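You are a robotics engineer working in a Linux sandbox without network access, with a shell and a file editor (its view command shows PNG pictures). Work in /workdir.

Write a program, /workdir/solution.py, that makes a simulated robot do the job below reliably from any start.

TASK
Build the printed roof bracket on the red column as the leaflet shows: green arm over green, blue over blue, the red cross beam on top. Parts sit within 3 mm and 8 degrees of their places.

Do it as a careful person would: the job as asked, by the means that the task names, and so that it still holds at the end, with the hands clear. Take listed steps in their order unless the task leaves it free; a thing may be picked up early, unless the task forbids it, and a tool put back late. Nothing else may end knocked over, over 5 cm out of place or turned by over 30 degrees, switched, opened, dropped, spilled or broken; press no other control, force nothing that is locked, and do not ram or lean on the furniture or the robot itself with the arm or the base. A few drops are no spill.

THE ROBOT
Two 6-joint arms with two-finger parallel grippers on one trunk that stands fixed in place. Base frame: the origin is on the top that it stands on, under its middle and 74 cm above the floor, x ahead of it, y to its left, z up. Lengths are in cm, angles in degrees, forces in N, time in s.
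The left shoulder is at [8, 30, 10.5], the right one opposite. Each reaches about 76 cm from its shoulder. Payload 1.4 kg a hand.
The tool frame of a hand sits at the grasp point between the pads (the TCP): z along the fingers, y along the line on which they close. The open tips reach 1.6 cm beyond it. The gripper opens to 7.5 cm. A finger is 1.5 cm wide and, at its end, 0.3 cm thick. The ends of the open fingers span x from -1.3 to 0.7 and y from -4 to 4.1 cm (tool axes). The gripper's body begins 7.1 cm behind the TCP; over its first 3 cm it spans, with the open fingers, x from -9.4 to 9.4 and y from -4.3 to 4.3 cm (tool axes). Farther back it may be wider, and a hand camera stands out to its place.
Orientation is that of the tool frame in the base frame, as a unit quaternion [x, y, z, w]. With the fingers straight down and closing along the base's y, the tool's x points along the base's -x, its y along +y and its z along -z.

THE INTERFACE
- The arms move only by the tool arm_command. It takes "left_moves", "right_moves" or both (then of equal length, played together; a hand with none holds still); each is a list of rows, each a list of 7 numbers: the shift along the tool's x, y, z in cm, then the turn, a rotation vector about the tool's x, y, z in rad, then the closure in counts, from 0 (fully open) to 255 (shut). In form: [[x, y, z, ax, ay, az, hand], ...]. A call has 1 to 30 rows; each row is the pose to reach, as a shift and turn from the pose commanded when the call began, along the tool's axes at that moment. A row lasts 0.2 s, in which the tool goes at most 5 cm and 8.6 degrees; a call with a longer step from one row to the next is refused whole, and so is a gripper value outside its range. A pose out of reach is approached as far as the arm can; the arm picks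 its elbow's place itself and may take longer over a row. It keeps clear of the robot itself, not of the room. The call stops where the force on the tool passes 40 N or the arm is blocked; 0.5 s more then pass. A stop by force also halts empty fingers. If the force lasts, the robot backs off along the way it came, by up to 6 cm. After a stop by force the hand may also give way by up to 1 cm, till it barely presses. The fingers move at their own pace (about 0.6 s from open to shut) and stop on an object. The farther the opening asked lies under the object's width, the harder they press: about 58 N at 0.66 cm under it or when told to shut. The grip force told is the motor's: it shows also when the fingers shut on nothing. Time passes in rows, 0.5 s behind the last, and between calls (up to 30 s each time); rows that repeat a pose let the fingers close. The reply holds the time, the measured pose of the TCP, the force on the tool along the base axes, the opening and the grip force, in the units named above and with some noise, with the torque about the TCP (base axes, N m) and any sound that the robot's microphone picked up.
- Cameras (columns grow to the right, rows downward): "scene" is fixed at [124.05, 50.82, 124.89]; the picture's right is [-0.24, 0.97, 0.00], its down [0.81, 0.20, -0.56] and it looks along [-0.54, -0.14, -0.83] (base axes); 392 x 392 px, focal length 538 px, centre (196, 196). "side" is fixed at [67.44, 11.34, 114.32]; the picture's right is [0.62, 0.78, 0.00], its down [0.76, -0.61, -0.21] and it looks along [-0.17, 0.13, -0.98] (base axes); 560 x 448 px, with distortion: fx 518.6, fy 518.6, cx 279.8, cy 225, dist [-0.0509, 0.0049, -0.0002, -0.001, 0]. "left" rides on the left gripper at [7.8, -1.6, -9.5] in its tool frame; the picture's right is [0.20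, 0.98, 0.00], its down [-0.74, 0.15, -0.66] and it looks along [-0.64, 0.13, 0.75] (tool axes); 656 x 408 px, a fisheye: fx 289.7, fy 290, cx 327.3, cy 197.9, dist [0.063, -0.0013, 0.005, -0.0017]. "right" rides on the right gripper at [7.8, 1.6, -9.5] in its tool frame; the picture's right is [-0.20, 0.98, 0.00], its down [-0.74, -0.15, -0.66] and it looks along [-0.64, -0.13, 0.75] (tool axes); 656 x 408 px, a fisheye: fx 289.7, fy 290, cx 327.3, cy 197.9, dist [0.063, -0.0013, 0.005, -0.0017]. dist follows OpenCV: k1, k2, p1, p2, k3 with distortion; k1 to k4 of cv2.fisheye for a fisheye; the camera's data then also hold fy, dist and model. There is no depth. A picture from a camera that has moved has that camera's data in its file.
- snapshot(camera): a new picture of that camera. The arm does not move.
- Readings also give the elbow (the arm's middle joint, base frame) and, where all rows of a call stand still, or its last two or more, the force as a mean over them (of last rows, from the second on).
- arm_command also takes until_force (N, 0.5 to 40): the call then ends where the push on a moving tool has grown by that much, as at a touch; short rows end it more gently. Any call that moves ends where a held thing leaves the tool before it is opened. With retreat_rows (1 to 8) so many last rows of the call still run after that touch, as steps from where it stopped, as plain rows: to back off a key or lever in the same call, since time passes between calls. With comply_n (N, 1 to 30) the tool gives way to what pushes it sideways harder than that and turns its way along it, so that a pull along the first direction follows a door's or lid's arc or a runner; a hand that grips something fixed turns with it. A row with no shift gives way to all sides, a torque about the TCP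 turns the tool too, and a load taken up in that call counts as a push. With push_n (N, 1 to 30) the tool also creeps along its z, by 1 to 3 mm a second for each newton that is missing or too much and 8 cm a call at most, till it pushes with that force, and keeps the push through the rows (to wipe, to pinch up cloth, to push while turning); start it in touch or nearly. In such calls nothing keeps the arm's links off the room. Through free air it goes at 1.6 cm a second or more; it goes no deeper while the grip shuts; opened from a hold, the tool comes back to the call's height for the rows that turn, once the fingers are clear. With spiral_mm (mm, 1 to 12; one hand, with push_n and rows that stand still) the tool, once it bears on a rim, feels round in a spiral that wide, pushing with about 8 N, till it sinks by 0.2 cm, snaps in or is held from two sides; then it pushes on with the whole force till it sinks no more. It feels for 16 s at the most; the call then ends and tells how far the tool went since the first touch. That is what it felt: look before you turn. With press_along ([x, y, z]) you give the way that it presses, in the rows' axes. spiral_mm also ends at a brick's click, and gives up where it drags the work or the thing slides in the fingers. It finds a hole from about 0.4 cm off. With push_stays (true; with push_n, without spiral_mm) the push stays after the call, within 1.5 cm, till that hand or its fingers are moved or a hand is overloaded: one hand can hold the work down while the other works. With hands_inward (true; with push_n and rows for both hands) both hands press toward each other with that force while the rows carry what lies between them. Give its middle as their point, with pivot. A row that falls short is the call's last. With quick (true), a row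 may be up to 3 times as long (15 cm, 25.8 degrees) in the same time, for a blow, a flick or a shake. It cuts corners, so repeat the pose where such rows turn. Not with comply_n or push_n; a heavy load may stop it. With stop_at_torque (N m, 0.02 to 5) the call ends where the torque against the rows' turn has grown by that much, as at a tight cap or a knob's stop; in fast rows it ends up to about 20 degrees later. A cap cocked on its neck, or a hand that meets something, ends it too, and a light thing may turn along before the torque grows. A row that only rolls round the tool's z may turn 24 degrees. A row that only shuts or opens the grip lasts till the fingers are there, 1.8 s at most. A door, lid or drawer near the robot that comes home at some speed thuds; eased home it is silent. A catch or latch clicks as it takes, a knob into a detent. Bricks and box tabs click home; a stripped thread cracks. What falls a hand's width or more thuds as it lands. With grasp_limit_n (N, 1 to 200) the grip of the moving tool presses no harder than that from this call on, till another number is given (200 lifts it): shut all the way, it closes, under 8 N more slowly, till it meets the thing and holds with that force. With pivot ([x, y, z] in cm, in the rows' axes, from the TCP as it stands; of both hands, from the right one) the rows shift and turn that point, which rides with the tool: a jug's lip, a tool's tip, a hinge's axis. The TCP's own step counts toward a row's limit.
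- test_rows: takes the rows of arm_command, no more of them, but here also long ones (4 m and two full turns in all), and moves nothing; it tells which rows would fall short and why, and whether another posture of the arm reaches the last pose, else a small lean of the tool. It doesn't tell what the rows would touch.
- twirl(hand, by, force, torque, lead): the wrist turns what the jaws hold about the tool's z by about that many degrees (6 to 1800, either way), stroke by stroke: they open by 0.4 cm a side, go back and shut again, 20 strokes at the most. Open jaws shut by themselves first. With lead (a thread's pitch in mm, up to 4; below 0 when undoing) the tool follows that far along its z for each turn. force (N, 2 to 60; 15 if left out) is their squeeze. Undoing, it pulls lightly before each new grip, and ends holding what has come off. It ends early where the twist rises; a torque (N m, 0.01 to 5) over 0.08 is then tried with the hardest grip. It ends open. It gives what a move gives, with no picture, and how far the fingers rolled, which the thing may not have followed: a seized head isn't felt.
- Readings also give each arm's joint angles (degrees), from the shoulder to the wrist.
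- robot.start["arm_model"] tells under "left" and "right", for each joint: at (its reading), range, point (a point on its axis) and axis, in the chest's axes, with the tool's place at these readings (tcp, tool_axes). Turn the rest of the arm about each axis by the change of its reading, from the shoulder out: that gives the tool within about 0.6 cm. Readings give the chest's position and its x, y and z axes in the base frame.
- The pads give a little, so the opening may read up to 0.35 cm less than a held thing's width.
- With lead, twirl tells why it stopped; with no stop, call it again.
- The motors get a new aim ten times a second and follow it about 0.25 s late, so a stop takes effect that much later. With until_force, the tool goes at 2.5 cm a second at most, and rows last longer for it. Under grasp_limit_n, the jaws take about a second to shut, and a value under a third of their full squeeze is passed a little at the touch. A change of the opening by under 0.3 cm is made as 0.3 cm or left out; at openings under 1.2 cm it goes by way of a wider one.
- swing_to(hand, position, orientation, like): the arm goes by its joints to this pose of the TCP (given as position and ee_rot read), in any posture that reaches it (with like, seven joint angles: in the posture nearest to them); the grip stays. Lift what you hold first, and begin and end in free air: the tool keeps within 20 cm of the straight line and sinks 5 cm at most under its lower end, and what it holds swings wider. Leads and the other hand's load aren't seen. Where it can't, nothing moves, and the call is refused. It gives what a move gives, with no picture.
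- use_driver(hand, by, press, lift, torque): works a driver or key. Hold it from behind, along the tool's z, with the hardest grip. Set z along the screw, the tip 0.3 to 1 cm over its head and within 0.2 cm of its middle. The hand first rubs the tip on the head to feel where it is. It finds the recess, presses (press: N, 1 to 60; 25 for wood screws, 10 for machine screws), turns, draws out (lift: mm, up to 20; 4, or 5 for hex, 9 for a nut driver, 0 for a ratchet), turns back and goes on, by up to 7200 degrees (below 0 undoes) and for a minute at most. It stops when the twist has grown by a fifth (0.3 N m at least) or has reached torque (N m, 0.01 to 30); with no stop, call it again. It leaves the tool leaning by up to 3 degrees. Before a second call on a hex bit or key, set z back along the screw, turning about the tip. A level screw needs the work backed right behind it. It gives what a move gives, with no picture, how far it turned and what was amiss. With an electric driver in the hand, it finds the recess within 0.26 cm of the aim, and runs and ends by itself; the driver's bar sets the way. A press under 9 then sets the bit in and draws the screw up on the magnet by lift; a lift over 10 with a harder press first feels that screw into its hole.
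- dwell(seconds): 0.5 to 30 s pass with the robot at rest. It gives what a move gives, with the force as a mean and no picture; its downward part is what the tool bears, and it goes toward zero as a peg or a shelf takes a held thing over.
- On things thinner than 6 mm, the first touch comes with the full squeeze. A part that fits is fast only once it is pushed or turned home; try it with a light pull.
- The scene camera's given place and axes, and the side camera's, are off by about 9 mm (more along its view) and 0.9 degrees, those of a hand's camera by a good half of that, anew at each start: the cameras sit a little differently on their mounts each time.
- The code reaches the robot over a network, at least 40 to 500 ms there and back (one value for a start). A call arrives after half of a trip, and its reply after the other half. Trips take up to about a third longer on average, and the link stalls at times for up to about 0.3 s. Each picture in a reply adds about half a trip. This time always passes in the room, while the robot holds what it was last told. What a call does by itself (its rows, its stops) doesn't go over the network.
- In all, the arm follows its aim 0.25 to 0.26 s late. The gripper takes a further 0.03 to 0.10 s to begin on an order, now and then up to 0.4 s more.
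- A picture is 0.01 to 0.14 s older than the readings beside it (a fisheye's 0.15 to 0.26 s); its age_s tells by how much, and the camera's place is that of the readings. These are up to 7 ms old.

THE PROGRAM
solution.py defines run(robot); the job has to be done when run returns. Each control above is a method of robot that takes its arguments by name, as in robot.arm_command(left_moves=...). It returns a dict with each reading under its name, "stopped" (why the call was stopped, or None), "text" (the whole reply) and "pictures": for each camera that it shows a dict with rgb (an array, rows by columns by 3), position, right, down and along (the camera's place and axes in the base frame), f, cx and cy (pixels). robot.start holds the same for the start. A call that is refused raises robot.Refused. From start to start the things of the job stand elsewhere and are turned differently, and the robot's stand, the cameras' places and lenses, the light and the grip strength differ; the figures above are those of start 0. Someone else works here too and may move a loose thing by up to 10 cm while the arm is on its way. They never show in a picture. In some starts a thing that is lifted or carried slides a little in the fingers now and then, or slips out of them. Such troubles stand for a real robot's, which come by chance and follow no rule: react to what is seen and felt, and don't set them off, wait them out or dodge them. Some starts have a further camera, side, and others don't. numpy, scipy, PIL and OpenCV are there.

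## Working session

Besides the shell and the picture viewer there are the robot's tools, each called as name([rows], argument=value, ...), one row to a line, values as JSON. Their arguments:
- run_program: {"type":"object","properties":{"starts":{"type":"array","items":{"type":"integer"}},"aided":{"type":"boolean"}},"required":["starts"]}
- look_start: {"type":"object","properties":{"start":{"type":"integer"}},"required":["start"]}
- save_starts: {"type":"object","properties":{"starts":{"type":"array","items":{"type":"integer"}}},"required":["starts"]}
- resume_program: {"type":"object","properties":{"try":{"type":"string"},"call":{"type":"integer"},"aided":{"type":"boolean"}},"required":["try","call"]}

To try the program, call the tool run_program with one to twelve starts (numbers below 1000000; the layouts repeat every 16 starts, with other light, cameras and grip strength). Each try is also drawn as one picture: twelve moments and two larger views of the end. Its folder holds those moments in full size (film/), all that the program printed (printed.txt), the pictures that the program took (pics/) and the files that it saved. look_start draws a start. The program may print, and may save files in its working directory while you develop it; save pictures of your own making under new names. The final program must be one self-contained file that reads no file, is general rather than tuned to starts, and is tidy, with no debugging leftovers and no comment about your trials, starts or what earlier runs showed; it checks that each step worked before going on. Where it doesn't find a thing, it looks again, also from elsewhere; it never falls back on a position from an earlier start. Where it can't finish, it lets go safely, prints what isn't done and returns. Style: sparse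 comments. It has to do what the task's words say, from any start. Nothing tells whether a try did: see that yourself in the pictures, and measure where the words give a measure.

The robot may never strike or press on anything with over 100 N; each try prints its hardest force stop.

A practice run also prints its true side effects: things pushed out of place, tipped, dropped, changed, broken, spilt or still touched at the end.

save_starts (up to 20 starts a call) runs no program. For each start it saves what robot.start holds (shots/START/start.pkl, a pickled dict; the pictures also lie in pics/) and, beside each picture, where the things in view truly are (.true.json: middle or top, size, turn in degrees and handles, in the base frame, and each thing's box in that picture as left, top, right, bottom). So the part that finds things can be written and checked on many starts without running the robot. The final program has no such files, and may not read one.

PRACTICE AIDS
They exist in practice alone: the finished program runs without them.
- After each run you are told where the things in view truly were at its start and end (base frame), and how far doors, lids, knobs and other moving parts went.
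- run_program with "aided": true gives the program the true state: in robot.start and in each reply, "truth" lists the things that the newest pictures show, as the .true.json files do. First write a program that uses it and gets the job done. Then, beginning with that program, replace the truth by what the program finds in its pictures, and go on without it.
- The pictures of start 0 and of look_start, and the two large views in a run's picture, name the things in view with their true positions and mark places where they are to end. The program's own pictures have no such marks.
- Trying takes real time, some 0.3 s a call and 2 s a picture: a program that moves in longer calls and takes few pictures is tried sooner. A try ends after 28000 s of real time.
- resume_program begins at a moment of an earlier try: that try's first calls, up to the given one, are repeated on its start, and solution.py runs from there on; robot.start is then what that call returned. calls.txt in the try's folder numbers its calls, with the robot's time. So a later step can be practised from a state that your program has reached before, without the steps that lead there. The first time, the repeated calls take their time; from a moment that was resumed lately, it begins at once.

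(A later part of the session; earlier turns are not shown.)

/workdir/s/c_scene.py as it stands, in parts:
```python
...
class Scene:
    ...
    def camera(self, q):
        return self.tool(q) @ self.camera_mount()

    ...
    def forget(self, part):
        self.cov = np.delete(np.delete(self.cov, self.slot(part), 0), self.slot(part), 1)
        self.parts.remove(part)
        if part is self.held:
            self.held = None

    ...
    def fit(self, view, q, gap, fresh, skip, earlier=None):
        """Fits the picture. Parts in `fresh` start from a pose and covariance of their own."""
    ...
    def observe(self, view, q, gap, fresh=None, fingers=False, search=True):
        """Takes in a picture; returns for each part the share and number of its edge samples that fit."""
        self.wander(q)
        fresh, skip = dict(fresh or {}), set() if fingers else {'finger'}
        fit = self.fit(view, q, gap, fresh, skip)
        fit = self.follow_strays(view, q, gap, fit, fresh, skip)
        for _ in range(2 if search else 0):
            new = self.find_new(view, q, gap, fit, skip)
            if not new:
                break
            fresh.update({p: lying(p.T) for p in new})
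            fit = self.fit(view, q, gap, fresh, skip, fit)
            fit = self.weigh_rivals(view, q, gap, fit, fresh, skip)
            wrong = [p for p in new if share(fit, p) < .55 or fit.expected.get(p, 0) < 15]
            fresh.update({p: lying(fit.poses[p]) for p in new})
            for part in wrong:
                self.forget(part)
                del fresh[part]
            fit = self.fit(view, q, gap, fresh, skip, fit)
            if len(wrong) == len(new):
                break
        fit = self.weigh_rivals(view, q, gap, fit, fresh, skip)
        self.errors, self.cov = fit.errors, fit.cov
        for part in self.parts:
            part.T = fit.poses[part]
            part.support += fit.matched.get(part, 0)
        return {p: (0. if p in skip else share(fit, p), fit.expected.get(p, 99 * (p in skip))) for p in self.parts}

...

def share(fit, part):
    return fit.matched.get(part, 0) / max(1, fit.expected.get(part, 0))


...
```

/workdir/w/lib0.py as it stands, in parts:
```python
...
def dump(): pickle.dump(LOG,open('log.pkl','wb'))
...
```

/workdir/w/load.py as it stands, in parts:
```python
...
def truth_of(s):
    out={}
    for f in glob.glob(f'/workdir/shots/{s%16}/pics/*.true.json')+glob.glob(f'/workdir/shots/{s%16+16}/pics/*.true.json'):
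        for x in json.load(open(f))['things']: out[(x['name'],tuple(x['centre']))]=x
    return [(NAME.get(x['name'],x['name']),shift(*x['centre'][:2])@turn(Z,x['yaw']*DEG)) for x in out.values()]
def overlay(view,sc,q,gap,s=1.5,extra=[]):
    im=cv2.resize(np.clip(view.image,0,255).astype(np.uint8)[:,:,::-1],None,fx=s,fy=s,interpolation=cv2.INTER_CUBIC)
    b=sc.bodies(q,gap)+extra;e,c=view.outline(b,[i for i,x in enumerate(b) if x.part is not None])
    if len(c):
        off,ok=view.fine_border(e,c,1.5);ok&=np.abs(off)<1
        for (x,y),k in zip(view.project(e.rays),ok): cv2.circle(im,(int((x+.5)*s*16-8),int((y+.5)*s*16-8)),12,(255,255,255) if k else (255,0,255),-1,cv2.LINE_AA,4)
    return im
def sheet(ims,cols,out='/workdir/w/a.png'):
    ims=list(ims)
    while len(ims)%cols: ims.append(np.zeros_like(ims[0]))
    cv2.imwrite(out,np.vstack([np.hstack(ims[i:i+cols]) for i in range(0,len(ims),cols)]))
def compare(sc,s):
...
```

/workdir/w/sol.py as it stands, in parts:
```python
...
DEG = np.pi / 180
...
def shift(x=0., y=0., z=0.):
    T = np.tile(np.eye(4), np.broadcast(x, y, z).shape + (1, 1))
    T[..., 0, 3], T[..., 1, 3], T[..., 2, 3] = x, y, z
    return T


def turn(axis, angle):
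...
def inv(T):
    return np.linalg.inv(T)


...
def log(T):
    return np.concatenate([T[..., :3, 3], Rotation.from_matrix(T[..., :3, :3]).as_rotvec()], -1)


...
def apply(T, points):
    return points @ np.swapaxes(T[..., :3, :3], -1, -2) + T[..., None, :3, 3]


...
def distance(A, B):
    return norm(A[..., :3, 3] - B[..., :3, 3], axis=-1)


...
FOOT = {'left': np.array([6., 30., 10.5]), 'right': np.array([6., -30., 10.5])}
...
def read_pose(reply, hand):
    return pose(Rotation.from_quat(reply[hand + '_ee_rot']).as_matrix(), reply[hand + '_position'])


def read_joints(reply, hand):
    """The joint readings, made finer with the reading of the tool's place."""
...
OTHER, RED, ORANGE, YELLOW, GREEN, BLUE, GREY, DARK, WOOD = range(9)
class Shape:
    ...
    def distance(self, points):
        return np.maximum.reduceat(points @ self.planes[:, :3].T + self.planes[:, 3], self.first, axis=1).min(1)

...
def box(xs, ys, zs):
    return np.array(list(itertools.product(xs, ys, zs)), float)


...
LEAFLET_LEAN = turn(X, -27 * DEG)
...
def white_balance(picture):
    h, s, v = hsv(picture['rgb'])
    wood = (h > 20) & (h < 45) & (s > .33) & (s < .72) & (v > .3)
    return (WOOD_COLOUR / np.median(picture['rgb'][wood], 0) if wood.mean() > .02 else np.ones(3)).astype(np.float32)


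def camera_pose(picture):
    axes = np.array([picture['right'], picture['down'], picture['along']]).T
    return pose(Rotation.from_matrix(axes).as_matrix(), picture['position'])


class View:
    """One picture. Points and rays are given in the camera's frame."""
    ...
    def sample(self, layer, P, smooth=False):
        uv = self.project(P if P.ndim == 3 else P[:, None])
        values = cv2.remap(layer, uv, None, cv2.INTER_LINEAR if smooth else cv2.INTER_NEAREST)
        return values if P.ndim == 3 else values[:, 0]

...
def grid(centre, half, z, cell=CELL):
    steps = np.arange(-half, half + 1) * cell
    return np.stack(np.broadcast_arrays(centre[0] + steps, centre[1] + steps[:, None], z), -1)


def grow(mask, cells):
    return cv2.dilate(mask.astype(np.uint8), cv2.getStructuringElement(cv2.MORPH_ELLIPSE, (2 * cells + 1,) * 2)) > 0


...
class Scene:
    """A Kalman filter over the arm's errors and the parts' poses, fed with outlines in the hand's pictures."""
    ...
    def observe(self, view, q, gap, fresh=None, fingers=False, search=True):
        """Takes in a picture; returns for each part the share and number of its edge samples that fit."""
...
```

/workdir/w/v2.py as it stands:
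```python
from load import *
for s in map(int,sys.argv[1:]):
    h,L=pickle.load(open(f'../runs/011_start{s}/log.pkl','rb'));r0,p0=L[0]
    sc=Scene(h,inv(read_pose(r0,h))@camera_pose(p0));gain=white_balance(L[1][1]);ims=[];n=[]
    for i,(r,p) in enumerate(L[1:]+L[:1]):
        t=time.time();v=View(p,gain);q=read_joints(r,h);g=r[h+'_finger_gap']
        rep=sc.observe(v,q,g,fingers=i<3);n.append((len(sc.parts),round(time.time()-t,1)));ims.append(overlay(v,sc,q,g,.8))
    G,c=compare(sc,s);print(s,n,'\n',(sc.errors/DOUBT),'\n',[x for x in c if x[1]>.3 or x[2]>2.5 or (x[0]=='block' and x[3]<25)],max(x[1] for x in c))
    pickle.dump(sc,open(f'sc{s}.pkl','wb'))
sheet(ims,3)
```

View /workdir/w/a.png

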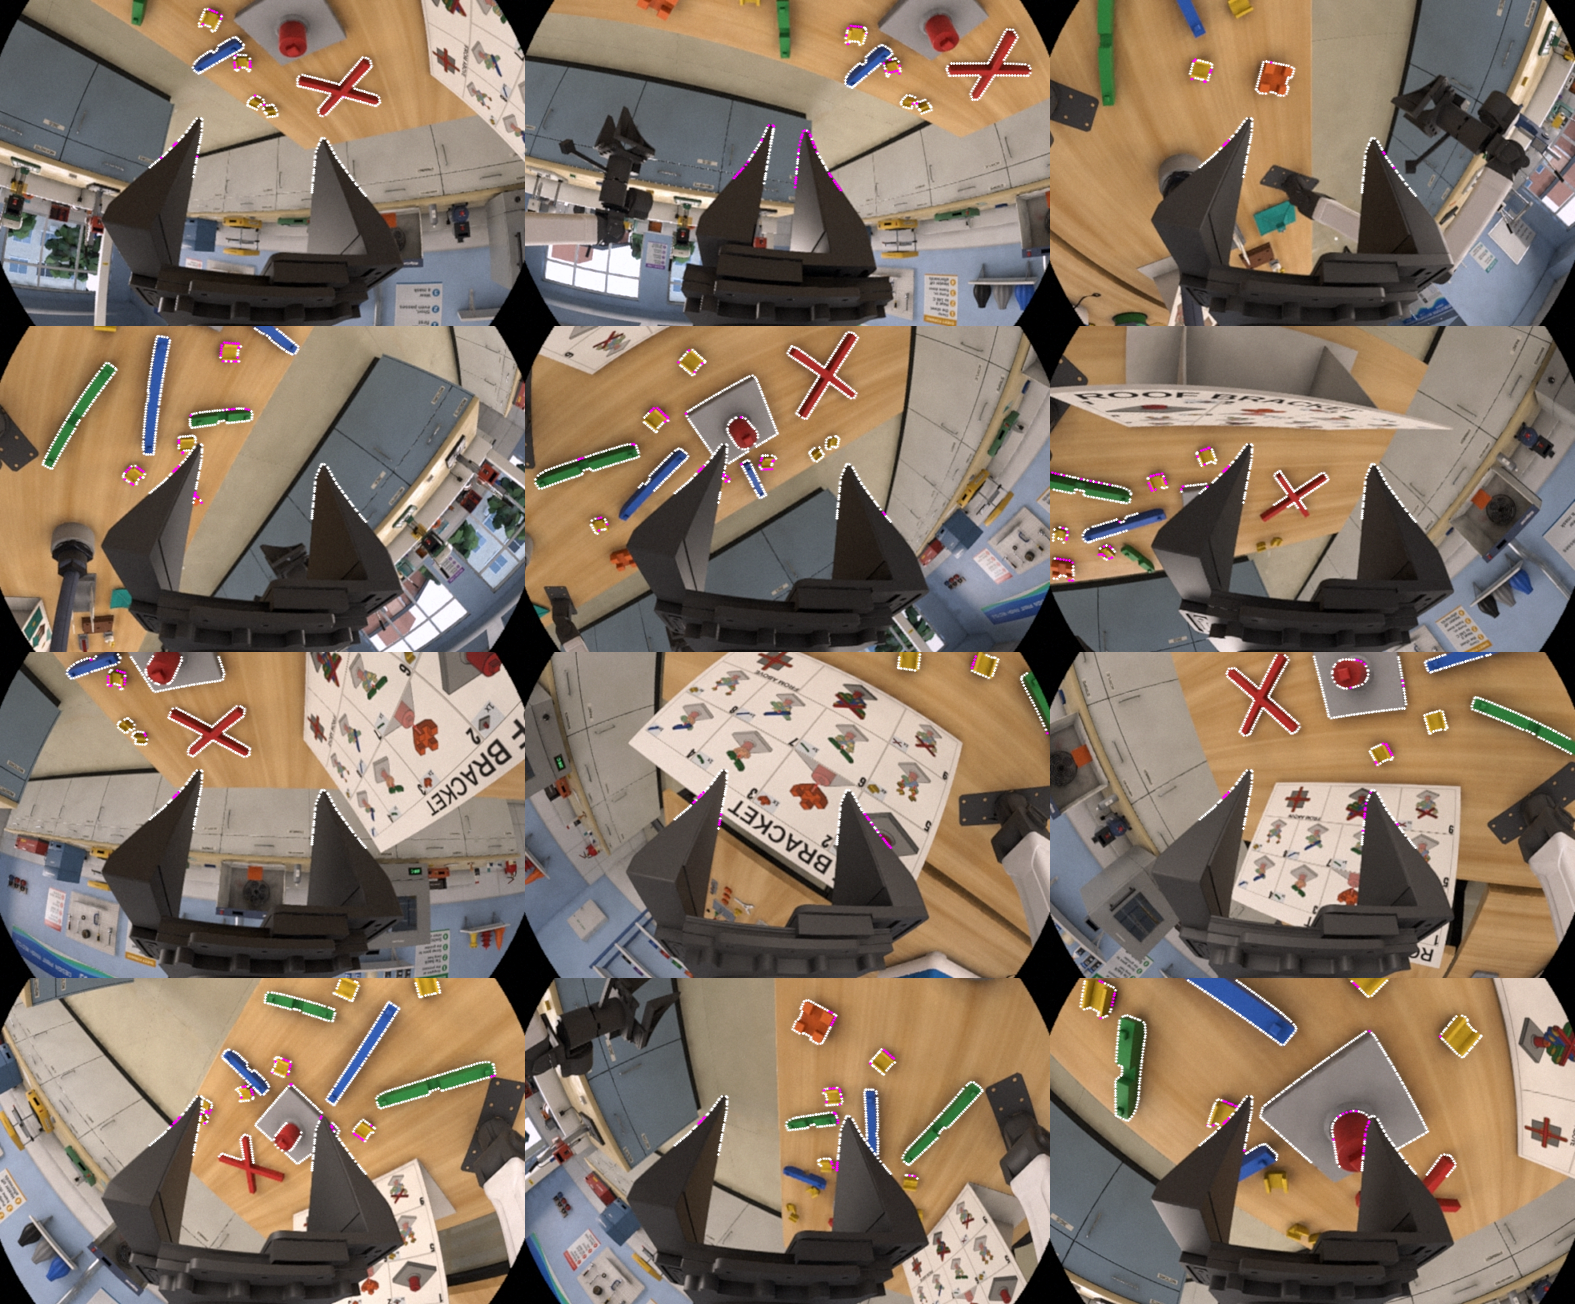

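```bash
cd /workdir/w && cp a.png b.png && python3 v2.py 3 5 9 11 13
```

```text
3 [(3, 1.1), (3, 0.3), (8, 0.5), (9, 0.9), (13, 1.1), (14, 0.9), (14, 0.2), (15, 0.6), (15, 0.4), (15, 0.4), (15, 0.3), (15, 0.4)] 
 [-0.06 -0.01 -0.27  0.05 -0.42  0.83 -0.32  0.19 -0.46  0.23 -0.51 -0.8   0.06  1.05  0.45 -0.28  0.57 -0.69  0.07  0.27  0.58  0.28 -0.33  1.08  1.83  0.12  0.45 -1.75  0.35] 
 [('block', 0.1, 0.9, 12), ('block', 0.3, 1.0, 19), ('block', 0.1, 0.0, 13), ('block', 0.1, 0.5, 17), ('block', 0.1, 0.4, 16), ('block', 0.2, 1.7, 14)] 0.3
5 [(4, 1.0), (7, 0.7), (9, 0.7), (11, 1.1), (15, 1.7), (15, 0.3), (15, 0.3), (15, 0.3), (15, 0.3), (15, 0.3), (15, 0.3), (15, 0.6)] 
 [ 0.04  0.09 -1.    0.36 -0.1   0.1  -0.36 -0.01 -0.31  0.13 -0.72 -0.72  0.56  1.01  0.21 -0.1  -0.01 -1.18  0.19 -0.36 -0.07 -0.12  1.52 -0.18  0.86 -0.65  2.59  0.62  0.34] 
 [('block', 0.1, 0.2, 13), ('block', 0.1, 2.5, 7), ('block', 0.3, 0.0, 4), ('block', 0.2, 3.6, 10), ('block', 0.1, 1.3, 16)] 0.3
9 [(3, 1.1), (8, 1.2), (10, 1.0), (13, 0.9), (15, 0.8), (15, 0.3), (15, 0.3), (15, 0.2), (15, 0.2), (15, 0.3), (15, 1.0), (15, 0.6)] 
 [ 0.21 -0.04 -0.6   0.21 -0.27 -0.18 -0.18  0.92 -0.28  0.11 -0.62 -0.86  0.39  1.2  -0.21 -0.07  0.01 -0.69  0.22 -0.13 -0.1   0.52  1.97 -1.38  1.51 -0.2   0.16  0.03  0.73] 
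 [('block', 0.1, 1.0, 10), ('block', 0.1, 0.7, 12), ('block', 0.2, 0.0, 7), ('block', 0.1, 0.3, 23), ('block', 0.2, 0.3, 7), ('block', 0.2, 0.3, 12), ('block', 0.2, 1.0, 13), ('block', 0.4, 2.2, 4)] 0.4
11 [(2, 0.9), (3, 0.4), (8, 0.6), (10, 1.0), (14, 1.0), (15, 1.2), (15, 0.2), (15, 0.4), (15, 0.3), (15, 0.3), (15, 0.3), (15, 0.3)] 
 [ 0.01  0.02 -0.8   0.57 -0.51 -0.35 -0.35 -0.6   0.05  0.2  -0.22 -0.65  0.16  1.05  0.49 -0.07  0.6  -0.45 -0.07  0.39  0.67  0.67  1.34  1.12  2.06 -0.46  0.32  1.17  0.26] 
 [('block', 0.1, 0.3, 15), ('block', 0.1, 0.4, 13), ('block', 0.0, 0.3, 12), ('block', 0.1, 0.6, 4), ('block', 0.1, 0.2, 24), ('block', 0.2, 0.8, 6), ('block', 0.1, 0.1, 2), ('block', 0.1, 0.5, 21), ('block', 0.1, 0.2, 20)] 0.2
13 [(6, 1.1), (6, 1.2), (10, 0.9), (13, 1.2), (16, 1.1), (16, 0.8), (16, 0.3), (16, 0.2), (16, 0.2), (16, 0.6), (16, 0.9), (16, 0.3)] 
 [-0.57  0.18 -0.57  0.6  -1.08  1.51  0.53 -0.48 -0.38  0.64 -0.27 -0.89  0.47  1.01 -0.02 -0.37  0.13 -0.9  -0.8  -1.27 -1.46  1.1  -0.09  0.97 -0.65 -0.26  2.44  1.43  0.64] 
 [('block', 0.3, 1.2, 15), ('block', 0.2, 3.4, 6), ('block', 0.2, 2.0, 12), ('block', 0.4, 1.3, 5), ('block', 0.3, 1.0, 15), ('block', 0.3, 0.3, 10), ('block', 0.2, 0.5, 13), ('block', 0.2, 0.9, 19), ('block', 0.2, 0.1, 13)] 0.4
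```

```bash
cd /workdir/w && cat > v3.py <<'E'
from load import *
s=0
h,L=pickle.load(open(f'../runs/011_start{s}/log.pkl','rb'));r0,p0=L[0]
sc=Scene(h,inv(read_pose(r0,h))@camera_pose(p0));gain=white_balance(L[1][1]);ims=[];print(gain)
for i,(r,p) in enumerate(L[1:]+L[:1]):
    v=View(p,gain);q=read_joints(r,h);g=r[h+'_finger_gap']
    rep=sc.observe(v,q,g,fingers=i<3);im=overlay(v,sc,q,g,4)
    for k,x,y in ((1,330,210),(0,265,70),(11,70,70),(11,510,70),(4,180,100),(11,230,180)):
        if k==i: ims.append(im[4*y-260:4*y+260,4*x-260:4*x+260]);print(g)
sheet(ims,3)
E
python3 v3.py
```

```text
[0.99 0.99 1.06]
7.51
1.94
7.51
7.51
7.51
7.51
```

View /workdir/w/a.png

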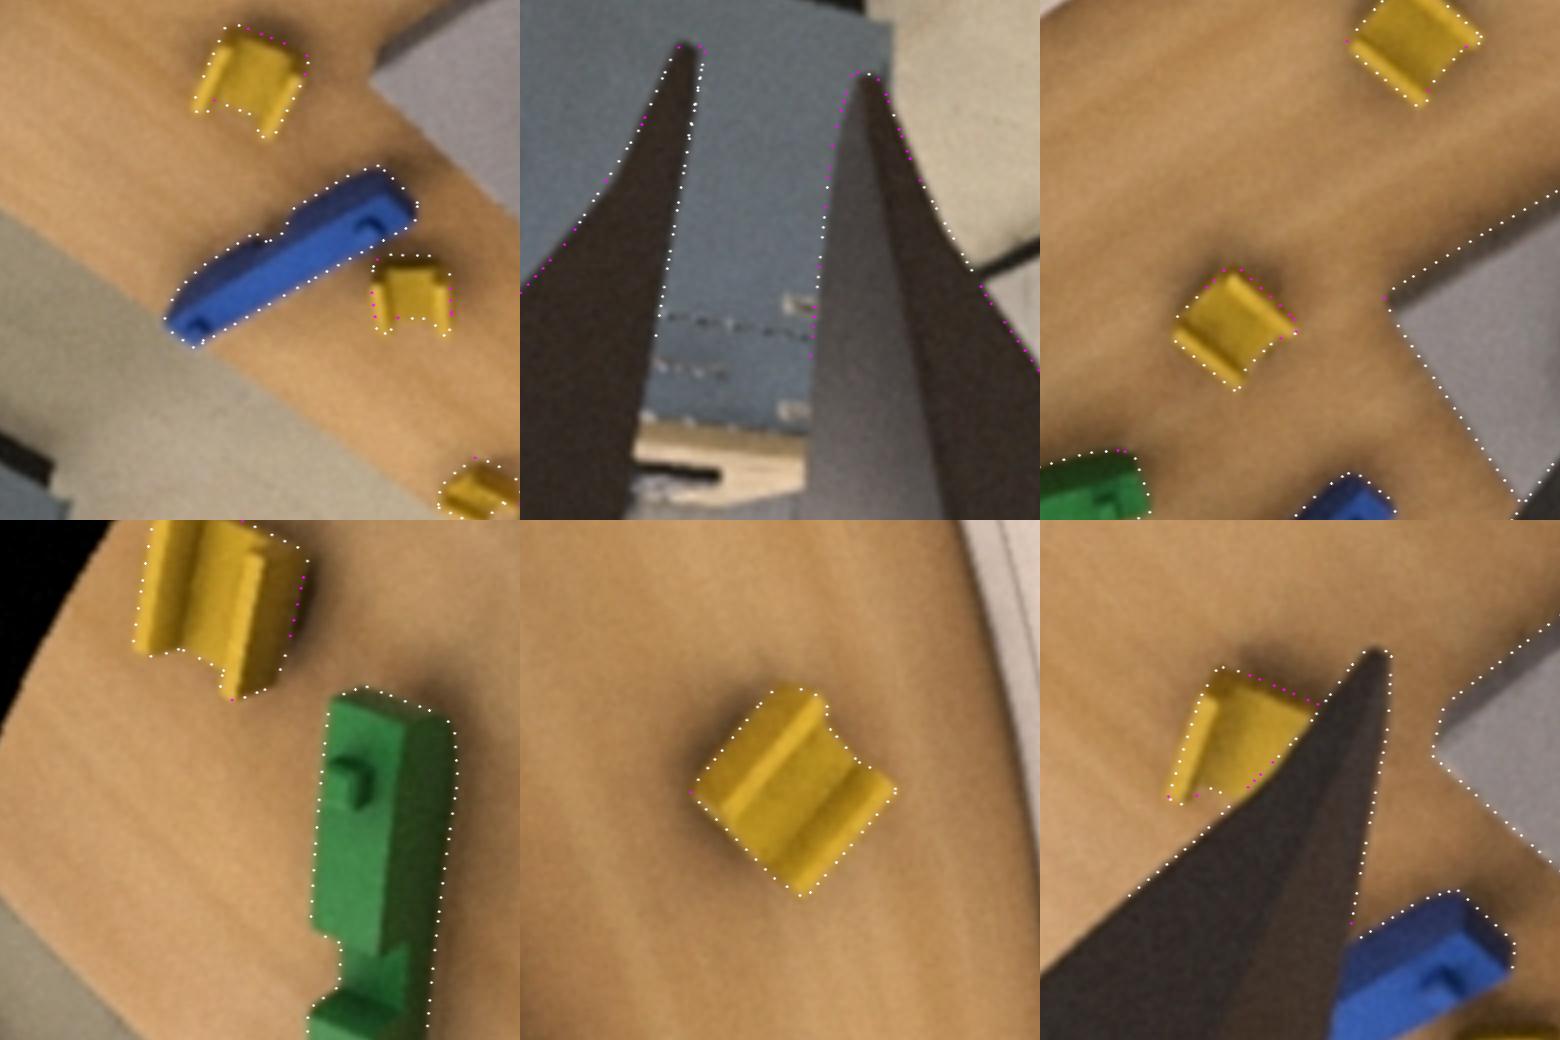

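```bash
cd /workdir && python3 - <<'E'
s=open('s/c_scene.py').read()
s=s.replace("""def share(fit, part):""","""class Map:
    \"\"\"The table top and the leaflet, from pictures taken all round.\"\"\"
    CELL, HALF = .5, 170

    def __init__(self, scene, views):
        self.centre = FOOT[scene.hand][:2] + (15, 0)
        self.views = [(view, inv(scene.camera(q))) for view, q in views]
        wood = self.votes(0, lambda v: np.where(v.labels == WOOD, 1., -.6 * np.isin(v.labels, (GREY, OTHER))))
        top = wood > .1
        for part in scene.parts:
            corners = self.cells(apply(part.T, part.shapes[0].corners))
            top |= grow(cv2.fillConvexPoly(np.zeros(top.shape, np.uint8), cv2.convexHull(corners), 1), 6)
        inner = ~grow(grow(~grow(top, 2), 2), 4)
        _, index, stats, _ = cv2.connectedComponentsWithStats(inner.astype(np.uint8))
        homes = [index[y, x] for p in scene.parts for x, y in self.cells(p.T[None, :3, 3]) if index[y, x]]
        self.room = cv2.distanceTransform(np.isin(index, homes).astype(np.uint8), cv2.DIST_L2, 5) * self.CELL

    def cells(self, points):
        return np.clip(np.round((points[..., :2] - self.centre) / self.CELL) + self.HALF, 0, 2 * self.HALF).astype(np.int32)

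    def lookup(self, layer, points):
        cells = self.cells(points)
        return layer[cells[..., 1], cells[..., 0]]

    def votes(self, z, opinion):
        points, total, count = grid(self.centre, self.HALF, z, self.CELL), 0, 1
        for view, to_camera in self.views:
            P = apply(to_camera, points)
            seen = (view.sample(view.valid, P) > 0) & (view.sample(view.labels, P) != DARK)
            total, count = total + seen * view.sample(opinion(view).astype(np.float32), P), count + seen
        return total / count

    def find_leaflet(self):
        def paper(view):
            return np.where(view.white, 1., -1.5 * (view.labels == WOOD))

        along = np.r_[-20.5, np.arange(-18, 19, 4), 20.5, -21.5, 21.5, -24, 24]
        weights = np.r_[2, np.ones(10), 2, -2, -2, -1, -1]
        rows = [(apply(LEAFLET_LEAN, box(along, [0], [s])), weights) for s in (.8, 7, 14, 21, 28)]
        rows += [(box(along[:12], [y], [0]), -np.ones(12)) for y in (-.6, -2)]
        layers = [self.votes(points[0, 2], paper) for points, _ in rows]
        best, score = shift(*self.centre), 0
        for span, step, sweep, angle in ((66, 2, 180, 6), (2.5, .5, 6, 1.5), (.6, .2, 1.5, .5)):
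            moves, score = np.arange(-span, span + .01, step), -np.inf
            offsets = box(moves, moves, [0])[:, None]
            for T in best @ turn(Z, np.arange(-sweep, sweep + .01, angle) * DEG):
                total = sum(self.lookup(layer, apply(T, points) + offsets) @ w for layer, (points, w) in zip(layers, rows))
                if total.max() > score:
                    score, best = total.max(), shift(*offsets[total.argmax(), 0]) @ T
        return best, score


def share(fit, part):""")
s=s.replace("""            for part in wrong:
                self.forget(part)
                del fresh[part]
""","""            doubles = [p for p in self.parts if p not in new and p is not self.held and p.place is None
                       and any(n.kind == p.kind and distance(fit.poses[n], fit.poses[p]) < 2 for n in new if n not in wrong)]
            for part in wrong + doubles:
                self.forget(part)
                fresh.pop(part, None)
""")
open('s/c_scene.py','w').write(s)
E
cd w; cat > v4.py <<'E'
from load import *
ims=[]
for s in map(int,sys.argv[1:]):
    h,L=pickle.load(open(f'../runs/011_start{s}/log.pkl','rb'));sc=pickle.load(open(f'sc{s}.pkl','rb'));gain=white_balance(L[1][1])
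    t=time.time();m=Map(sc,[(View(p,gain),read_joints(r,h)) for r,p in L[1:]]);t1=time.time();T,score=m.find_leaflet()
    G,c=compare(sc,s);tr=[T for k,T in truth_of(s) if k=='leaflet']
    print(s,round(t1-t,1),round(time.time()-t1,1),score,(log(inv(tr[0]@shift(y=-9.65))@G@T)/[1,1,1,DEG,DEG,DEG]) if tr else T[:2,3],log(G))
    im=np.dstack([m.votes(0,lambda v:v.image[...,k]) for k in(2,1,0)]).clip(0,255).astype(np.uint8);im=cv2.resize(im,None,fx=1.5,fy=1.5,interpolation=cv2.INTER_CUBIC)
    cv2.drawContours(im,[(c*1.5).astype(np.int32) for c in cv2.findContours((m.room>0).astype(np.uint8),1,1)[0]],-1,(255,255,255))
    cv2.polylines(im,[(m.cells(apply(T,box((-21,21),(0,19.3),[0])[[0,1,3,2]]))*1.5).astype(np.int32)],1,(0,0,255));ims.append(im[::-1])
    sc.leaflet=T;m.views=None;sc.table=m;pickle.dump(sc,open(f'sd{s}.pkl','wb'))
    if s in(0,11):
        i=4 if s==0 else 7;r,p=L[i];v=View(p,gain);P=apply(inv(sc.camera(read_joints(r,h))),grid(FOOT[h][:2]*[1,.6],255,0,.1));im=v.sample(v.image,P,True).clip(0,255).astype(np.uint8)[:,:,::-1].copy()
        for c in FOOT[h][:2],np.zeros(2):
            for rr in(4,8): cv2.circle(im,tuple(((c-FOOT[h][:2]*[1,.6])/.1+255).astype(int).tolist()),rr*10,(0,255,0))
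        ims.append(cv2.resize(im,ims[0].shape[:2])[::-1])
sheet(ims,4)
E
python3 v4.py 0 3 5 9 11 13
```

```text
0 0.5 1.5 86.85952380952381 [-0.22  0.27  0.    0.    0.   -0.81] [ 0.81 -0.2   0.    0.    0.   -0.01]
3 0.4 1.5 94.9031746031746 [0.05 0.39 0.   0.   0.   0.16] [0.68 0.15 0.   0.   0.   0.  ]
5 0.4 1.3 71.3345238095238 [-0.1   0.55  0.    0.    0.   -0.29] [0.34 0.17 0.   0.   0.   0.  ]
9 0.4 1.4 76.3827380952381 [ 0.43  0.33  0.    0.    0.   -0.66] [-0.19  0.22  0.    0.    0.    0.01]
11 0.4 1.4 93.14523809523811 [ 0.    0.44  0.    0.    0.   -0.11] [-0.89  0.01  0.    0.    0.    0.01]
13 0.4 1.4 89.79047619047618 [ 63.8 -32.7] [ 0.89 -0.08  0.    0.    0.   -0.  ]
```

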